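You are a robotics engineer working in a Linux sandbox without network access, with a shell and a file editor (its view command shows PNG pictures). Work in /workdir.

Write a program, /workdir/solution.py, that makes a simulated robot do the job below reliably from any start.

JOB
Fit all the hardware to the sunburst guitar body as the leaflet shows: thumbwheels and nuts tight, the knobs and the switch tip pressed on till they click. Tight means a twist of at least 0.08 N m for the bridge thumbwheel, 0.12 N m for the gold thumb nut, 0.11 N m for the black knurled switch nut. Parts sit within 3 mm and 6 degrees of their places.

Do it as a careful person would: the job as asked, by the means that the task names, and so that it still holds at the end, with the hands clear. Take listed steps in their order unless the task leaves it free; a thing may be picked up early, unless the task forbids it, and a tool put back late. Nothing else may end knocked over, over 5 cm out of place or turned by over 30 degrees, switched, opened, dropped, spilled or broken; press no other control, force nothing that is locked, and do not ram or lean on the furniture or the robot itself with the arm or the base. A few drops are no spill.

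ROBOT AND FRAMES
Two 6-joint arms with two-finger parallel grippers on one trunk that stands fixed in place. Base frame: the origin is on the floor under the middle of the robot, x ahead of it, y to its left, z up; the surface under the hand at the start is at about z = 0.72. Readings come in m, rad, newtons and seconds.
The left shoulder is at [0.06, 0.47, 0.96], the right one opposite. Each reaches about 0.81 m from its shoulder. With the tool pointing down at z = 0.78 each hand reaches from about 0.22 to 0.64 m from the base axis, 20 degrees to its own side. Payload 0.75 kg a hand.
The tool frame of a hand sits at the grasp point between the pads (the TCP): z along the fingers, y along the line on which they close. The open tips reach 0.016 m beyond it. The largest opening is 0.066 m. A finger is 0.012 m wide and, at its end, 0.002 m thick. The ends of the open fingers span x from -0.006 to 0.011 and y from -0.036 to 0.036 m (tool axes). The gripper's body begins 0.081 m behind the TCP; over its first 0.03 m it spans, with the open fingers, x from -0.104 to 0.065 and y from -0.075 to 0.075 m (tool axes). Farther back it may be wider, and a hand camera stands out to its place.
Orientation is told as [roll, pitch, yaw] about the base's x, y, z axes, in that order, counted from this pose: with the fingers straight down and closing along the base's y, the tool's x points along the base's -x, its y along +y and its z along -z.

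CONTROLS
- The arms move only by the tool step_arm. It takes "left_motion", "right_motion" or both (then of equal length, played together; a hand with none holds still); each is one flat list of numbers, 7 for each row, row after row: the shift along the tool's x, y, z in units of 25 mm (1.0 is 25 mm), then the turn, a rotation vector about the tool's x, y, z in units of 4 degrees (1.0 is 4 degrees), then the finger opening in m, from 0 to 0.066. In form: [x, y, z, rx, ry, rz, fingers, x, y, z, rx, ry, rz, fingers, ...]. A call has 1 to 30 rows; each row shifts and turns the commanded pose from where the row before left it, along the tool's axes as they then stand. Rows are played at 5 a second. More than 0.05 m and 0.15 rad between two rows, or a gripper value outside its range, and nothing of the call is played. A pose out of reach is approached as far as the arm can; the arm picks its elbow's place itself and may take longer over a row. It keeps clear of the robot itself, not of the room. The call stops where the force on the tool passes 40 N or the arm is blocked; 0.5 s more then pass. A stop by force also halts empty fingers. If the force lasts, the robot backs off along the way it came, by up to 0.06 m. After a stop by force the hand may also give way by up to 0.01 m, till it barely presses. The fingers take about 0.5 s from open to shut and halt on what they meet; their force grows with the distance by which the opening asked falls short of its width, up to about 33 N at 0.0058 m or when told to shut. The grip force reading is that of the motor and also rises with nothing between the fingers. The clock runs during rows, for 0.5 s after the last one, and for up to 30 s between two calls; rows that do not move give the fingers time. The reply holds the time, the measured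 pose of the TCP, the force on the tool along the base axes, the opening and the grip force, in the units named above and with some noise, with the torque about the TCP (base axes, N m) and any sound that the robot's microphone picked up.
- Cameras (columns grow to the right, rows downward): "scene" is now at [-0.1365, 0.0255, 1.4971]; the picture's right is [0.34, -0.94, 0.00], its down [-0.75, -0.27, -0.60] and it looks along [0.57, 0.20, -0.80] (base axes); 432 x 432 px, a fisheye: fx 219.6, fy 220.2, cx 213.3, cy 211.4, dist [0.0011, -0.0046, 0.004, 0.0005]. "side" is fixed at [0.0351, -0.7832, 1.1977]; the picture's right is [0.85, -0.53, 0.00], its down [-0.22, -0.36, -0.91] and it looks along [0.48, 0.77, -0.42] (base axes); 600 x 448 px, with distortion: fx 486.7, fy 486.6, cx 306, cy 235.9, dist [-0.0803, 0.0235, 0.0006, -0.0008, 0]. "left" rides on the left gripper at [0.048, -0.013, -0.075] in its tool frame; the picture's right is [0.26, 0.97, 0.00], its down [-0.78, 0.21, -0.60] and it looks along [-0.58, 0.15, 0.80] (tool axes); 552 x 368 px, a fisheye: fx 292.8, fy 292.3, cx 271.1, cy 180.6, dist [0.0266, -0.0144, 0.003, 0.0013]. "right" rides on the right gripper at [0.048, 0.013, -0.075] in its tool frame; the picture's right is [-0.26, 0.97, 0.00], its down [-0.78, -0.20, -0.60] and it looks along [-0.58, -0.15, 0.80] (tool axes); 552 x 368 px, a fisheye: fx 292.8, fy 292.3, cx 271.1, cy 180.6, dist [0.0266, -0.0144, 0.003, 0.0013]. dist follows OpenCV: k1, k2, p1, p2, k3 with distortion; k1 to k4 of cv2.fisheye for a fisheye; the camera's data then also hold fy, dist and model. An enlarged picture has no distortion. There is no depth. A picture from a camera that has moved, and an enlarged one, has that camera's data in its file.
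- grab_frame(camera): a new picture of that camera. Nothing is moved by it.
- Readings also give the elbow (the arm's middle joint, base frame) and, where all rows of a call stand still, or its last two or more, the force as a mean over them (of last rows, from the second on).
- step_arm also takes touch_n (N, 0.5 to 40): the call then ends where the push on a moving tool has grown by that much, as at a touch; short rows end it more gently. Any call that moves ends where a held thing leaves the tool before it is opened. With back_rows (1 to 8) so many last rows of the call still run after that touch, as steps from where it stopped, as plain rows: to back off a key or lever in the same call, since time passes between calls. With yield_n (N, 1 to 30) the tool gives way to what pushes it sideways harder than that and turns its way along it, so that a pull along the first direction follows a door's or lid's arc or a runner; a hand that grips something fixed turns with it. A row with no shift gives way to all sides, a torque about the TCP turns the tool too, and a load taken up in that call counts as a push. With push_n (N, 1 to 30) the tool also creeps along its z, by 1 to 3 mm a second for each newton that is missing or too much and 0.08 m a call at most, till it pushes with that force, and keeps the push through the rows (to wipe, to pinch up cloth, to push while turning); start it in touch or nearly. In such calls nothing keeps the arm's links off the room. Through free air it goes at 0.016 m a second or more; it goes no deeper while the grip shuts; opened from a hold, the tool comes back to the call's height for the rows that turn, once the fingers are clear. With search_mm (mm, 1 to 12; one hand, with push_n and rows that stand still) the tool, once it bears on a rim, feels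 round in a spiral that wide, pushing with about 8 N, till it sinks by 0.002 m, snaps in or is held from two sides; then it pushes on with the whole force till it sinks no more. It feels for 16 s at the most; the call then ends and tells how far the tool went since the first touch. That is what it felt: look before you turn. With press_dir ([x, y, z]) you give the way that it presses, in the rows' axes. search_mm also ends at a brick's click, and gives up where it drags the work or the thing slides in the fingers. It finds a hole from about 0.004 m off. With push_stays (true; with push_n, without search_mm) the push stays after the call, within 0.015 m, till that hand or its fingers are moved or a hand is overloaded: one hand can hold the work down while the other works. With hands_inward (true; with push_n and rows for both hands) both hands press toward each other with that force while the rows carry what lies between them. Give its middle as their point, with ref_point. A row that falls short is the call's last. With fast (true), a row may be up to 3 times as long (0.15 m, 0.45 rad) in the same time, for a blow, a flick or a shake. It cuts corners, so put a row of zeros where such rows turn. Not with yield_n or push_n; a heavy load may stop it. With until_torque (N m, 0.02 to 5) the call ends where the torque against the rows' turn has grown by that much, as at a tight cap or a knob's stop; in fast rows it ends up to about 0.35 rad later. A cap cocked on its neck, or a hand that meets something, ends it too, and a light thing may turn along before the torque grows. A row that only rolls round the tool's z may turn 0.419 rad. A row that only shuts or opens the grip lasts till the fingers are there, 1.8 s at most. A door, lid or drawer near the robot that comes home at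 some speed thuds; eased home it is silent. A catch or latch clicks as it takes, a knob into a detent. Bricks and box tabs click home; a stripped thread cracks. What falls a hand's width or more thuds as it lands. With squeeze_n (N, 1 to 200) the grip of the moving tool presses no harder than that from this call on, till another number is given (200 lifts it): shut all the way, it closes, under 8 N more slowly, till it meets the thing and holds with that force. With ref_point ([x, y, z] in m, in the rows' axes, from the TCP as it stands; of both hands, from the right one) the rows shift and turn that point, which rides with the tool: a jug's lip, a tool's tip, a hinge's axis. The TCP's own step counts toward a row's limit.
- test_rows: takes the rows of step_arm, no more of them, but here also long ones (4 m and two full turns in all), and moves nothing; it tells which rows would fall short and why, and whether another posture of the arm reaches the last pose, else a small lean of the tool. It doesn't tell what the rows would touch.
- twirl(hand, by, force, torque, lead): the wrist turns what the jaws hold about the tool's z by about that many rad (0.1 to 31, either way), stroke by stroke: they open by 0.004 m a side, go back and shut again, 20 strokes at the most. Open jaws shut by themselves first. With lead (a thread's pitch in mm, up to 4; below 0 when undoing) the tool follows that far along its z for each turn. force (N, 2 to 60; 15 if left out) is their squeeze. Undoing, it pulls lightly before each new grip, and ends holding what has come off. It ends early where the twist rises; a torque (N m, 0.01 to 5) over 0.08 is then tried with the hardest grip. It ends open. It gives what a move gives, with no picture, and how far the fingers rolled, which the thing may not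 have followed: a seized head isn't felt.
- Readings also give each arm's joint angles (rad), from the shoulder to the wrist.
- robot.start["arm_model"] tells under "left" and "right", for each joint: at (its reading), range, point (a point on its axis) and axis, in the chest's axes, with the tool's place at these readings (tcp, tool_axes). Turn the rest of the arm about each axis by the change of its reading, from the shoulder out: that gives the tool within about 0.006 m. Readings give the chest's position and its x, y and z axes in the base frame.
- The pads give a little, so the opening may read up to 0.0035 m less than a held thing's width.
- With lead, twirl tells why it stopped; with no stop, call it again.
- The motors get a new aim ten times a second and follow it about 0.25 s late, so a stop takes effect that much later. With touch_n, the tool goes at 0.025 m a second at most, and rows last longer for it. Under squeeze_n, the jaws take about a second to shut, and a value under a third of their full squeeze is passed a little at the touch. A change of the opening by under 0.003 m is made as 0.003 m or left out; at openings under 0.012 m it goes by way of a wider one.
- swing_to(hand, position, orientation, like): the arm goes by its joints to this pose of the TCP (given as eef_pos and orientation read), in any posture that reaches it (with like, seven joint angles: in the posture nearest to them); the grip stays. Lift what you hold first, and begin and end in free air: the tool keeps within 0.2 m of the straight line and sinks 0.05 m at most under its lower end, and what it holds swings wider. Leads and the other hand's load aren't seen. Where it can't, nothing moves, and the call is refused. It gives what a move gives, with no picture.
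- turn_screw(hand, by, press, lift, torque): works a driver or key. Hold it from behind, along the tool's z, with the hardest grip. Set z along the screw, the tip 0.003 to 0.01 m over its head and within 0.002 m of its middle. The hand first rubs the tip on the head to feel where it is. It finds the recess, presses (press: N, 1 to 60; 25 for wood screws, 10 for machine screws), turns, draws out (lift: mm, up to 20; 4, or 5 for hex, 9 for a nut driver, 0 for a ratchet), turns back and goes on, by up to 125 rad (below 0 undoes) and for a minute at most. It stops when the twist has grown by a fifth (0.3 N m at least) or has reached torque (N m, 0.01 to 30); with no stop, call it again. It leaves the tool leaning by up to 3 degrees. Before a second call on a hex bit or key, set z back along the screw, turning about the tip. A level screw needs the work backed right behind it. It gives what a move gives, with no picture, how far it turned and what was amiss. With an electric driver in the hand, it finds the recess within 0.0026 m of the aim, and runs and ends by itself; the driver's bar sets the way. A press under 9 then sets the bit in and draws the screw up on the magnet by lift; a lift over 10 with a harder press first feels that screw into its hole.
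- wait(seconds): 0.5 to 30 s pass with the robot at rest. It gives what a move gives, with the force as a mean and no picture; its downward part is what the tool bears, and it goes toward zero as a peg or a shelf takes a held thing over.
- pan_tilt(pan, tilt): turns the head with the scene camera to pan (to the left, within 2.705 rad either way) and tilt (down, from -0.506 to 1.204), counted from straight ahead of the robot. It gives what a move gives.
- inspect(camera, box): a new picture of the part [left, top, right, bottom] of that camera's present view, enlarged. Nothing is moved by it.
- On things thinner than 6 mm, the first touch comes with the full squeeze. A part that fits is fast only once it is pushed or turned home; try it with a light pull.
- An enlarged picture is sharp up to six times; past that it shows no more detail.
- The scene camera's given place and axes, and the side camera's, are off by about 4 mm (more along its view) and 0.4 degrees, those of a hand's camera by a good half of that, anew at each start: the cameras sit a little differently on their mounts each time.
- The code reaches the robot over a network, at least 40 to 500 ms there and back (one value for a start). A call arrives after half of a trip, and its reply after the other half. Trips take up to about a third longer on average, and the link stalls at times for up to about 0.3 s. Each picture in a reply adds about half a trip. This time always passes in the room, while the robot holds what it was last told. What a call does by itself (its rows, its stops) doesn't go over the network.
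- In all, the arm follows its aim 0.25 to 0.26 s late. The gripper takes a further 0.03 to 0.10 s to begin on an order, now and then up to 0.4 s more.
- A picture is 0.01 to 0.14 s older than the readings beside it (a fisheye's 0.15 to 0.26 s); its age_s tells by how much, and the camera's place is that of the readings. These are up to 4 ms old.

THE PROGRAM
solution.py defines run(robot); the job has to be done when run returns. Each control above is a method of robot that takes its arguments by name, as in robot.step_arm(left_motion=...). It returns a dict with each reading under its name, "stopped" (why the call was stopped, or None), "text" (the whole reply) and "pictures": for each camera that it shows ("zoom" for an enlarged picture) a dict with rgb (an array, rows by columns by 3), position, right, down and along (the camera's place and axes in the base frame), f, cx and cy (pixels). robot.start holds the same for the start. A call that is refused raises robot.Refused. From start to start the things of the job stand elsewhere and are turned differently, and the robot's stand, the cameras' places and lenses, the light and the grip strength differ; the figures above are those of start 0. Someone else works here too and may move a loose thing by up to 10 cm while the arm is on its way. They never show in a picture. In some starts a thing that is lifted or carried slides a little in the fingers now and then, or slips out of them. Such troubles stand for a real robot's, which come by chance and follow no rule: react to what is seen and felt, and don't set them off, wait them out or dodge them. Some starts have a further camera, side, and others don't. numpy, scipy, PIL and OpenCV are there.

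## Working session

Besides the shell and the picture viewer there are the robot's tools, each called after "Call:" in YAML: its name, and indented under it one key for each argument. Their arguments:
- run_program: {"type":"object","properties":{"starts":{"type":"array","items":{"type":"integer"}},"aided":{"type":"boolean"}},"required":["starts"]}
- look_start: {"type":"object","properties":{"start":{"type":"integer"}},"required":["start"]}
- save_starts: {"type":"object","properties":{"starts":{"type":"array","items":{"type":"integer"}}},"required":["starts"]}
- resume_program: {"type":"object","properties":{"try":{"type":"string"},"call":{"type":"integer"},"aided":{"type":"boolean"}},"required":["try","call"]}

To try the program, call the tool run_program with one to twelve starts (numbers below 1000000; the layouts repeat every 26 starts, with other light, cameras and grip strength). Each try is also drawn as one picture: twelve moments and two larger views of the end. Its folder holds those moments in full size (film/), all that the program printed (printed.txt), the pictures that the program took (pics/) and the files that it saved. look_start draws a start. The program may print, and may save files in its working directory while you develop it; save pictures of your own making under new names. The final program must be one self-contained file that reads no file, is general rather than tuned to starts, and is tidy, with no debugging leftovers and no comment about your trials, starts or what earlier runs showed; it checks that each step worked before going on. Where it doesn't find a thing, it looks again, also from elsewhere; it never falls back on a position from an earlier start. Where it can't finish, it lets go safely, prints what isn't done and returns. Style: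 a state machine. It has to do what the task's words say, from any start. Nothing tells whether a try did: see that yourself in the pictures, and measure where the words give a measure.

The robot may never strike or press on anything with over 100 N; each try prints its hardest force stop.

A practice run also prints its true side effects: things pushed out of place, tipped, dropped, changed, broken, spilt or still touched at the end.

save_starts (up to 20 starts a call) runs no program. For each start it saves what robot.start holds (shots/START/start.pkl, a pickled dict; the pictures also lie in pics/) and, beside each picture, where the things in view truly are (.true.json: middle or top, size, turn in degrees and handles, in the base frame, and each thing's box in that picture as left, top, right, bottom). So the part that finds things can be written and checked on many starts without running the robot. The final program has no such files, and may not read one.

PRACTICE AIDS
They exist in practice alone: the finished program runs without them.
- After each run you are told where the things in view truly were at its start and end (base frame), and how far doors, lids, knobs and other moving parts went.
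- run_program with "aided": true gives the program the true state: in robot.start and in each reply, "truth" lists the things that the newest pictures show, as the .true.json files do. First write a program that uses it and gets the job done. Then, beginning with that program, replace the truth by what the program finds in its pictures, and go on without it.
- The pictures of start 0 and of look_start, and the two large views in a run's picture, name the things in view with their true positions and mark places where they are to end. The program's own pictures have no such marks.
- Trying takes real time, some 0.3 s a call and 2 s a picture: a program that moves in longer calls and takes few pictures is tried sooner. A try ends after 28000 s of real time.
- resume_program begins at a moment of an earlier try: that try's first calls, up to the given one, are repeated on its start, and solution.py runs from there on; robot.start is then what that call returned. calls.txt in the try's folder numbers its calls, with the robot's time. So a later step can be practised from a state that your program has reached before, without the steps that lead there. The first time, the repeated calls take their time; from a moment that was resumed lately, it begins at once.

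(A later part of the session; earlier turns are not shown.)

View /tmp/m1.png

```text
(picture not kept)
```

```bash
cd /workdir && cat src/e_vision.py
```

```text
# ---------------------------------------------------------------- vision

def features(rgb):
    """Redness, yellowness and brightness, scaled so that steps in each count about alike."""
    total = rgb.sum(-1) + 30
    return np.stack([3 * (rgb[..., 0] - rgb[..., 1]) / total, 6 * (rgb[..., 1] - rgb[..., 2]) / total,
                     0.35 * np.log(total / 400)], -1)


def sample(image, uv, border=cv2.BORDER_CONSTANT):
    grid = np.ascontiguousarray(uv.reshape(len(uv), -1, 2), np.float32)
    values = cv2.remap(image, grid, None, cv2.INTER_LINEAR, borderMode=border)
    return values.reshape(uv.shape[:-1] + image.shape[2:])


class View:
    """A picture with its lens, and the camera's pose as the robot reads it."""

    def __init__(self, picture, camera):
        self.camera = camera
        self.rgb = picture["rgb"]
        self.size = np.array(self.rgb.shape[1::-1])
        self.focus = np.array([picture["f"], picture.get("fy", picture["f"])], np.float32)
        self.centre = np.array([picture["cx"], picture["cy"]], np.float32)
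        self.fisheye = [float(k) for k in picture["dist"]] if picture.get("model") == "fisheye" else None
        u, _, v = np.linalg.svd(np.array([picture["right"], picture["down"], picture["along"]]).T)
        self.read = pose(u @ v, picture["position"])
        self.joints, self.gap = None, 0.0
        self.tint(1.0)

    def tint(self, balance):
        self.smooth = cv2.GaussianBlur(self.rgb.astype(np.float32) * np.float32(balance), (0, 0), 0.8)
        self.maps = {}

    def bend(self, angle):
        k, square = self.fisheye, angle * angle
        return 1 + square * (k[0] + square * (k[1] + square * (k[2] + square * k[3])))

    def project(self, points):
        if self.fisheye:
            off = np.hypot(points[..., 0], points[..., 1]) + 1e-9
            angle = np.arctan2(off, points[..., 2])
            scale = angle * self.bend(np.minimum(angle, 1.5)) / off
        else:
            scale = 1 / np.maximum(points[..., 2], 1e-4)
        return points[..., :2] * scale[..., None] * self.focus + self.centre

    def rays(self, uv):
        xy = (uv - self.centre) / self.focus
        if not self.fisheye:
            return unit(np.concatenate([xy, np.ones(xy.shape[:-1] + (1,))], -1))
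        angle = off = np.linalg.norm(xy, axis=-1, keepdims=True) + 1e-9
        for _ in range(5):
            angle = off / self.bend(angle)
        return np.concatenate([xy * np.sin(angle) / off, np.cos(angle)], -1)

    def inside(self, uv, margin=3):
        return ((uv > margin) & (uv < self.size - 1 - margin)).all(-1)

    def pixel_map(self, kind, level):
        """Halved level times: the direction of edges as a doubled angle, or the likeness to a colour."""
        if (kind, level) not in self.maps:
            if level and kind != "features":
                found = cv2.pyrDown(self.pixel_map(kind, level - 1))
            elif kind == "features":
                found = features(self.smooth)
            elif kind == "edges":
                f = cv2.GaussianBlur(self.pixel_map("features", 0), (0, 0), 1.0)
                gx, gy = cv2.Sobel(f, -1, 1, 0, scale=0.5), cv2.Sobel(f, -1, 0, 1, scale=0.5)
                xx, xy, yy = dot(gx, gx), dot(gx, gy), dot(gy, gy)
                found = np.stack([xx - yy, 2 * xy], -1) / (xx + yy + 0.13 ** 2)[..., None]
            else:
                found = colour_likeness(self.pixel_map("features", 0), kind)
            self.maps[kind, level] = found.astype(np.float32)
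        return self.maps[kind, level]

    def look_up(self, kind, level, uv):
        return sample(self.pixel_map(kind, level), uv / 2 ** level)


class Sight:
    """A shape in a view. place(x) is its pose in the camera's frame for the state x."""

    def __init__(self, view, shape, place, screens=None, slack=0.08 * MM):
        self.view, self.shape, self.place, self.slack = view, shape, place, slack
        self.screens = screens or Solids()
        self.match = self.length = 0.0

    def motion(self, x, active):
        """How the shape moves in the camera's frame with each entry of the state."""
        back, D = inv(self.place(x)), np.zeros((6, len(x)))
        for i in active:
            moved = self.place(x + 1e-6 * (np.arange(len(x)) == i)) @ back
            D[:, i] = np.r_[moved[:3, 3], rotvec(moved)] / 1e-6
        return D

    def shown(self, T, points, margin):
        keep = np.flatnonzero(self.view.inside(self.view.project(points), margin))
        return keep[~Solids().add(self.shape.solids, T, -0.15 * MM).joined(self.screens).hide(points[keep])]

    def edges(self, T, margin=3):
        """Visible edge samples: points, pixels, normals and lengths in the picture, colour steps."""
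        edges, R = self.shape.edges, T[:3, :3]
        points = carry(T, edges[:, :3])
        tangent, a, b = (edges[:, i:i + 3] @ R.T for i in (3, 6, 9))
        ray, radius = unit(points), edges[:, 12]
        face_a, face_b = dot(a, ray), dot(b, ray)
        across = np.cross(ray, tangent)
        length = edges[:, 13] * np.linalg.norm(across, axis=1)
        silhouette = face_a * face_b < 0
        across = unit(across) * np.where(silhouette & (dot(across, a + b) > 0), 1, -1)[:, None]
        crease = (np.maximum(face_a, face_b) < -0.1) & (radius < 0.7 * MM)
        crease &= ~edges[:, 14:].any(1) | (face_a == face_b)
        out = np.where(crease[:, None], unit(a + b), across)
        bulge = 1 + 0.5 * radius ** 2 / dot(points, points)
        points = points + out * (radius * bulge)[:, None]
        keep = np.flatnonzero(crease | silhouette)
        keep = keep[self.shown(T, points[keep], margin)]
        points, across = points[keep], across[keep]
        self.kept = keep  #D
        uv = self.view.project(points)
        along = (self.view.project(points + 1e-5 * np.cross(ray[keep], across)) - uv) / 1e-5
        normal = unit(np.c_[along[:, 1], -along[:, 0]])
        return points, uv, normal, length[keep] * np.linalg.norm(along, axis=1), edges[keep, 14:]

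    def patches(self, T, margin=3):
        """Visible patches: points, areas in square pixels, colours."""
        patches = self.shape.patches
        points = carry(T, patches[:, :3])
        facing = -dot(patches[:, 3:6] @ T[:3, :3].T, unit(points))
        keep = np.flatnonzero(facing > 0.05)
        keep = keep[self.shown(T, points[keep], margin)]
        area = patches[:, 6] * facing * self.view.focus[0] ** 2 / dot(points, points)
        return points[keep], area[keep], patches[keep, 7].astype(int)

    def quality(self, x):
        """The share of the edges that were found, with a bonus for patches that have their colours."""
        points, area, colours = self.patches(self.place(x))
        if not len(points):
            return self.match
        f = features(sample(self.view.smooth, self.view.project(points)))
        coloured = sum(colour_likeness(f[colours == c], c) @ area[colours == c] for c in set(colours))
        return self.match + 0.6 * coloured / area.sum()

    def measure(self, x, reach):
        """Finds the colour steps within reach of each edge sample, along its normal."""
        points, uv, normal, length, contrast = self.edges(self.place(x))
        self.length, self.match = length.sum(), 0.0
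        if len(points) < 4:
            return False
        here = dot(uv, normal)
        slope = np.stack([dot(self.view.project(points + e), normal) - here for e in np.eye(3) * 1e-6], 1) / 1e-6
        self.rows, self.pivot = np.hstack([slope, np.cross(points, slope)]), points.mean(0)
        self.noise = np.hypot(0.5, self.slack * np.linalg.norm(slope, axis=1))
        self.share, self.lengths = np.minimum(length / 5, 1), length
        steps = np.arange(-reach - 3, reach + 3.1, 0.75)
        sideways = np.c_[-normal[:, 1], normal[:, 0]] * np.clip(length / 3, 0.7, 2.5)[:, None]
        line = uv[:, None] + steps[:, None] * normal[:, None]
        profile = sum(sample(self.view.smooth, line + k * sideways[:, None], cv2.BORDER_REPLICATE)
                      for k in (-1, 0, 1)) / 3
        f = features(profile)
        change = f[:, 4:] - f[:, :-4]
        strength = np.where(contrast.any(1)[:, None], dot(change, unit(contrast)[:, None]),
                            np.linalg.norm(change, axis=-1))
        peak = np.zeros_like(strength)
        peak[:, 2:-2] = np.where((strength[:, 2:-2] >= strength[:, 1:-3]) & (strength[:, 2:-2] > strength[:, 3:-1]),
                                 strength[:, 2:-2], 0)
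        best = np.argsort(-peak, axis=1)[:, :4]
        index = np.arange(len(points))[:, None]
        found = np.maximum(peak[index, best] - 0.03, 0)
        self.strength = found ** 2 / (found ** 2 + 0.08 ** 2)
        middle = np.clip(best, 2, peak.shape[1] - 3) + 2
        window = middle[..., None] + np.arange(-2, 3)
        jump = profile[index, middle + 2] - profile[index, middle - 2]
        rise = dot(profile[index[..., None], window + 1] - profile[index[..., None], window - 1], jump[:, :, None])
        rise = np.maximum(rise - 0.4 * rise.max(-1, keepdims=True), 0) + 1e-9
        self.offsets = dot(rise, steps[window]) / rise.sum(-1)
        self.drawn = uv, normal  #D
        return True

    def evidence(self, twist, width):
        """Information and pull on the shape's twist, from the steps near where the edges are expected."""
        miss = self.offsets - (self.rows @ twist)[:, None]
        sigma = np.hypot(width, self.noise)
        weight = self.strength * np.exp(-0.5 * (miss / sigma[:, None]) ** 2)
        total = weight.sum(1)
        target = dot(weight, self.offsets) / (total + 1e-9)
        weighted = self.rows.T * (self.share * total / (total + 0.25) / (self.noise ** 2 + 0.25 * width ** 2))
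        self.hits = (self.strength * np.exp(-0.5 * (miss / (1.3 * self.noise[:, None])) ** 2)).max(1)
        self.match = self.hits @ self.lengths / self.length
        about = np.eye(6)
        about[:3, 3:] = np.cross(np.eye(3), self.pivot)
        floor = about @ spread(0.5 * self.slack / MM, 0.02) @ about.T
        information = weighted @ self.rows
        damp = np.linalg.inv(np.eye(6) + information @ floor)
        return damp @ information, damp @ weighted @ target


def refine(sights, mean, cov, start=None, reaches=(7, 4)):
    """Updates a Gaussian state so that the sights' edges lie on the steps in their pictures."""
    x, identity = (mean if start is None else start).copy(), np.eye(len(mean))
    motions = [sight.motion(x, np.flatnonzero(np.diag(cov))) for sight in sights]
    gain = identity
    for reach in reaches:
        seen = [(sight, D) for sight, D in zip(sights, motions) if sight.measure(x, reach)]
        step = np.zeros(len(x))
        for width in reach * np.array([0.5, 0.35, 0.22, 0.12, 0.06]):
            information, pull = 0 * identity, np.zeros(len(x))
            for sight, D in seen:
                H, g = sight.evidence(D @ step, width)
                information, pull = information + D.T @ H @ D, pull + D.T @ g
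            gain = np.linalg.inv(identity + cov @ information)
            step = gain @ (cov @ pull + mean - x)
        x += step
    cov = gain @ cov
    return x, (cov + cov.T) / 2


def twisted(points, twists):
    """The points under each of many twists about the origin."""
    angle = np.linalg.norm(twists[:, 3:], axis=1)[:, None, None] + 1e-9
    K = np.cross(np.eye(3), twists[:, None, 3:]) / angle
    R = np.eye(3) + np.sin(angle) * K + (1 - np.cos(angle)) * K @ K
    return points.astype(np.float32) @ R.transpose(0, 2, 1).astype(np.float32) + twists[:, None, :3].astype(np.float32)


def search(sight, mean, cov, colour=1.0, tries=250):
    """Searches a Gaussian state, coarse to fine, for the place where a shape's edges and colours fit."""
    view, T = sight.view, sight.place(mean)
    points, uv, normal, length, _ = sight.edges(T, margin=-40)
    if len(points) < 4:
        return mean
    thin = slice(None, None, 1 + len(points) // 220)
    points, normal, length = points[thin], normal[thin], length[thin]
    doubled = np.c_[normal[:, 0] ** 2 - normal[:, 1] ** 2, 2 * normal.prod(1)] * (length / length.sum())[:, None]
    spots, area, colours = sight.patches(T, margin=-40)
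    thin = slice(None, None, 1 + len(spots) // 200)
    spots, area, colours = spots[thin], area[thin] / (area[thin].sum() + 1e-9), colours[thin]
    pivot, D = points.mean(0), sight.motion(mean, np.flatnonzero(np.diag(cov)))
    D[:3] += np.cross(D[3:].T, pivot).T
    values, vectors = np.linalg.eigh(D @ cov @ D.T)
    live = values > 1e-11
    basis, back = vectors[:, live] * np.sqrt(values[live]), vectors[:, live] / np.sqrt(values[live])
    cloud = np.vstack([points, spots]) - pivot
    random = np.random.default_rng(1)
    centre, root = np.zeros(live.sum()), np.eye(live.sum())
    for turn in range(9):
        draws = centre + random.standard_normal((tries * (3 if turn == 0 else 1), len(centre))) @ root.T
        draws[0] = centre
        moved = twisted(cloud, draws @ basis.T) + pivot.astype(np.float32)
        uv = view.project(moved)
        scatter = np.median(np.linalg.norm(uv[1:40, ::5] - uv[0, ::5], axis=-1))
        level = int(np.clip(math.log2(max(scatter, 1e-3) / 4), 0, 3))
        score = dot(view.look_up("edges", level, uv[:, :len(points)]), doubled).sum(1) * 1.5 ** level
        for kind in np.unique(colours) if colour else ():
            these = np.flatnonzero(colours == kind)
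            score += colour * view.look_up(kind, level, uv[:, len(points) + these]) @ area[these]
        score -= 0.004 * dot(draws, draws)
        elite = draws[np.argsort(-score)[:tries // 10]]
        centre = elite[:6].mean(0)
        root = np.linalg.cholesky(0.8 * (elite - centre).T @ (elite - centre) / len(elite) + 0.2 * root @ root.T)
        if scatter < 2.5:
            break
    return mean + cov @ D.T @ back @ centre
```

```bash
cd /workdir && cat src/c_shape.py; cat dev/sub.py
```

```text
# ---------------------------------------------------------------- shapes

def box_core(half_x, half_y, at=(0, 0)):
    half = np.maximum((half_x, half_y), 0.001)
    return np.array([(1, -1), (1, 1), (-1, 1), (-1, -1)]) * half + at


def polygon_core(radius, sides, at=(0, 0), turn=0.0):
    a = turn + np.arange(sides) * 2 * math.pi / sides
    return np.c_[np.cos(a), np.sin(a)] * radius + at


def side_normals(core):
    side = unit(np.roll(core, -1, 0) - core)
    return np.c_[side[:, 1], -side[:, 0]]


def outline(core, corner, step):
    """Points, outward normals and lengths along a convex polygon that is grown by a radius."""
    normals, rows = side_normals(core), []
    for before, normal, a, b in zip(np.roll(normals, 1, 0), normals, core, np.roll(core, -1, 0)):
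        first = math.atan2(before[1], before[0])
        sweep = wrap(math.atan2(normal[1], normal[0]) - first)
        if corner > 0.6:
            count = max(round(corner * sweep / step), round(sweep / 0.4), 1)
            for angle in first + (np.arange(count) + 0.5) / count * sweep:
                n = np.array([math.cos(angle), math.sin(angle)])
                rows.append(np.r_[a + corner * n, n, corner * sweep / count])
        length = np.linalg.norm(b - a)
        count = round(length / step)
        rows += [np.r_[a + (b - a) * (i + 0.5) / count + corner * normal, normal, length / count]
                 for i in range(count)]
    return np.array(rows)


class Shape:
    """A rigid thing: the edges that pictures show, convex solids, and coloured patches.

    It is described in mm and kept in m. An edge sample holds its point, tangent, the normals of the
    faces on both sides, the radius that rounds it, its length, and the colour step across it if known.
    """

    def __init__(self, step=1.0):
        self.step = step
        self.edges = np.zeros((0, 17))
        self.patches = np.zeros((0, 8))
        self.solids = []

    def add_edges(self, points, tangents, a, b, radius, length, contrast):
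        rows = np.zeros((len(points), 17))
        rows[:, 0:3], rows[:, 3:6], rows[:, 6:9], rows[:, 9:12] = points * MM, tangents, a, b
        rows[:, 12], rows[:, 13], rows[:, 14:] = radius * MM, length * MM, contrast
        self.edges = np.vstack([self.edges, rows])

    def line(self, start, end, a, b, radius=0.0, contrast=0.0):
        start, end = np.array(start, float), np.array(end, float)
        length = np.linalg.norm(end - start)
        count = max(1, round(length / self.step))
        points = start + (end - start) * (np.arange(count)[:, None] + 0.5) / count
        self.add_edges(points, unit(end - start), unit(np.array(a, float)), unit(np.array(b, float)),
                       radius, length / count, contrast)

    def rim(self, path, z, facing=1, radius=0.0, flat=False, contrast=0.0):
        """A level edge along an outline: of an upper (1) or lower (-1) face, or drawn flat on it."""
        out = np.c_[path[:, 2:4], np.zeros(len(path))]
        points = np.c_[path[:, :2], np.full(len(path), z - facing * radius)] - radius * out
        self.add_edges(points, np.cross(out, UP), facing * UP, facing * UP if flat else out,
                       radius, path[:, 4], contrast)

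    def mark(self, core, corner, z, contrast=0.0, facing=1):
        self.rim(outline(core, corner, self.step), z, facing, flat=True, contrast=contrast)

    def circle(self, radius, z, at=(0, 0), contrast=0.0, facing=1):
        self.mark(box_core(0, 0, at), radius, z, contrast, facing)

    def solid(self, core, corner, low, high):
        normals = side_normals(core)
        if corner > 0.6:
            normals = polygon_core(1, 16 if corner > 4 else 8)
        reach = (core @ normals.T).max(0) + corner * math.cos(math.pi / len(normals))
        planes = np.vstack([np.c_[normals, np.zeros(len(normals)), reach], (0, 0, 1, high), (0, 0, -1, -low)])
        self.solids.append(planes * (1, 1, 1, MM))

    def paint(self, points, normals, area, colour):
        rows = np.zeros((len(points), 8))
        rows[:, :3], rows[:, 3:6], rows[:, 6], rows[:, 7] = points * MM, normals, area * MM ** 2, colour
        self.patches = np.vstack([self.patches, rows])

    def paint_level(self, core, corner, z, colour, hole=None, facing=1):
        """Patches on a level face, without those in a hole given as core and corner."""
        pitch = 1.6 * self.step
        low, high = core.min(0) - corner, core.max(0) + corner
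        count = np.maximum(np.round((high - low) / pitch), 1)
        cell = (high - low) / count
        grid = low + (np.indices(count.astype(int)).reshape(2, -1).T + 0.5) * cell
        keep = self.covers(core, corner, grid)
        if hole:
            keep &= ~self.covers(*hole, grid)
        self.paint(np.c_[grid[keep], np.full(keep.sum(), z)], facing * UP, cell.prod(), colour)

    @staticmethod
    def covers(core, corner, points):
        normals = np.vstack([side_normals(core), polygon_core(1, 16)])
        return (points @ normals.T < (core @ normals.T).max(0) + corner).all(1)

    def prism(self, core, corner, low, high, side=None, top=None, rounding=0.0, chamfer=0.0, foot=True, hole=None,
              mirror=False):
        """An upright prism with the colours of its side and top; its upper rim is rounded or chamfered.

        A side that mirrors the ground hardly stands out from it, so its edges count for less.
        """
        path, shoulder = outline(core, corner, self.step), high - rounding - chamfer
        if chamfer:
            for size, z, inner in ((corner, shoulder, False), (corner - chamfer, high, True)):
                bevel = outline(core, size, self.step)
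                out = np.c_[bevel[:, 2:4], np.zeros(len(bevel))]
                self.add_edges(np.c_[bevel[:, :2], np.full(len(bevel), z)], np.cross(out, UP), unit(out + UP),
                               UP if inner else out, 0, bevel[:, 4] * (0.35 if mirror and not inner else 1), 0)
        else:
            self.rim(path, high, 1, rounding)
        upper = len(self.edges)
        if foot:
            self.rim(path, low, -1)
        normals = np.c_[side_normals(core), np.zeros(len(core))]
        for point, a, b in zip(core, np.roll(normals, 1, 0), normals):
            if shoulder - low > 1.2:
                self.line((*point, low), (*point, shoulder), a, b, corner)
        self.edges[upper:, 13] *= 0.35 if mirror else 1
        self.solid(core, corner, low, shoulder)
        if shoulder < high - 0.5:
            self.solid(core, corner - chamfer - 0.35 * rounding, shoulder, high - 0.3 * rounding)
        if side is not None:
            path = outline(core, corner, 1.6 * self.step)
            count = max(1, round((high - low) / (1.6 * self.step)))
            for z in low + (np.arange(count) + 0.5) / count * (high - low - 0.4 * rounding):
                self.paint(np.c_[path[:, :2], np.full(len(path), z)], np.c_[path[:, 2:4], 0 * path[:, 0]],
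                           path[:, 4] * (high - low) / count, side)
        if top is not None:
            self.paint_level(core, corner - 0.4 * rounding, high, top, hole)

    def cylinder(self, radius, low, high, side=None, top=None, at=(0, 0), **options):
        self.prism(box_core(0, 0, at), radius, low, high, side, top, **options)

    def block(self, half_x, half_y, corner, low, high, side=None, top=None, at=(0, 0), **options):
        self.prism(box_core(half_x - corner, half_y - corner, at), corner, low, high, side, top, **options)


class Solids:
    """Convex solids gathered in one frame, to test points and lines of sight against."""

    def __init__(self):
        self.planes, self.starts = np.zeros((0, 4)), []

    def add(self, solids, T, margin=0.0):
        for planes in solids:
            normals = planes[:, :3] @ T[:3, :3].T
            self.starts.append(len(self.planes))
            self.planes = np.vstack([self.planes, np.c_[normals, planes[:, 3] + normals @ T[:3, 3] + margin]])
        return self

    def joined(self, other):
        both = Solids()
        both.planes = np.vstack([self.planes, other.planes])
        both.starts = self.starts + [start + len(self.planes) for start in other.starts]
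        return both

    def distance(self, points):
        """A lower bound of each point's distance from the solids, negative inside them."""
        if not self.starts:
            return np.ones(len(points))
        return np.maximum.reduceat(points @ self.planes[:, :3].T - self.planes[:, 3], self.starts, 1).min(1)

    def hide(self, points):
        """Which points are hidden from the origin."""
        if not self.starts or not len(points):
            return np.zeros(len(points), bool)
        planes = self.planes.astype(np.float32)
        along = points.astype(np.float32) @ planes[:, :3].T
        cut = planes[:, 3] / np.where(along == 0, 1e-12, along)
        enter = np.maximum.reduceat(np.where(along < 0, cut, 0), self.starts, 1)
        leave = np.minimum.reduceat(np.where(along >= 0, cut, 1), self.starts, 1)
        return (enter < np.minimum(leave, 1 - 0.3 * MM / np.linalg.norm(points, axis=1)[:, None])).any(1)
def sub(f,a,b,n=1):
    f='/workdir/'+f if not f.startswith('/') else f
    s=open(f).read(); assert a in s,(f,a); assert n==0 or s.count(a)==n,(f,a,s.count(a)); open(f,'w').write(s.replace(a,b))
```

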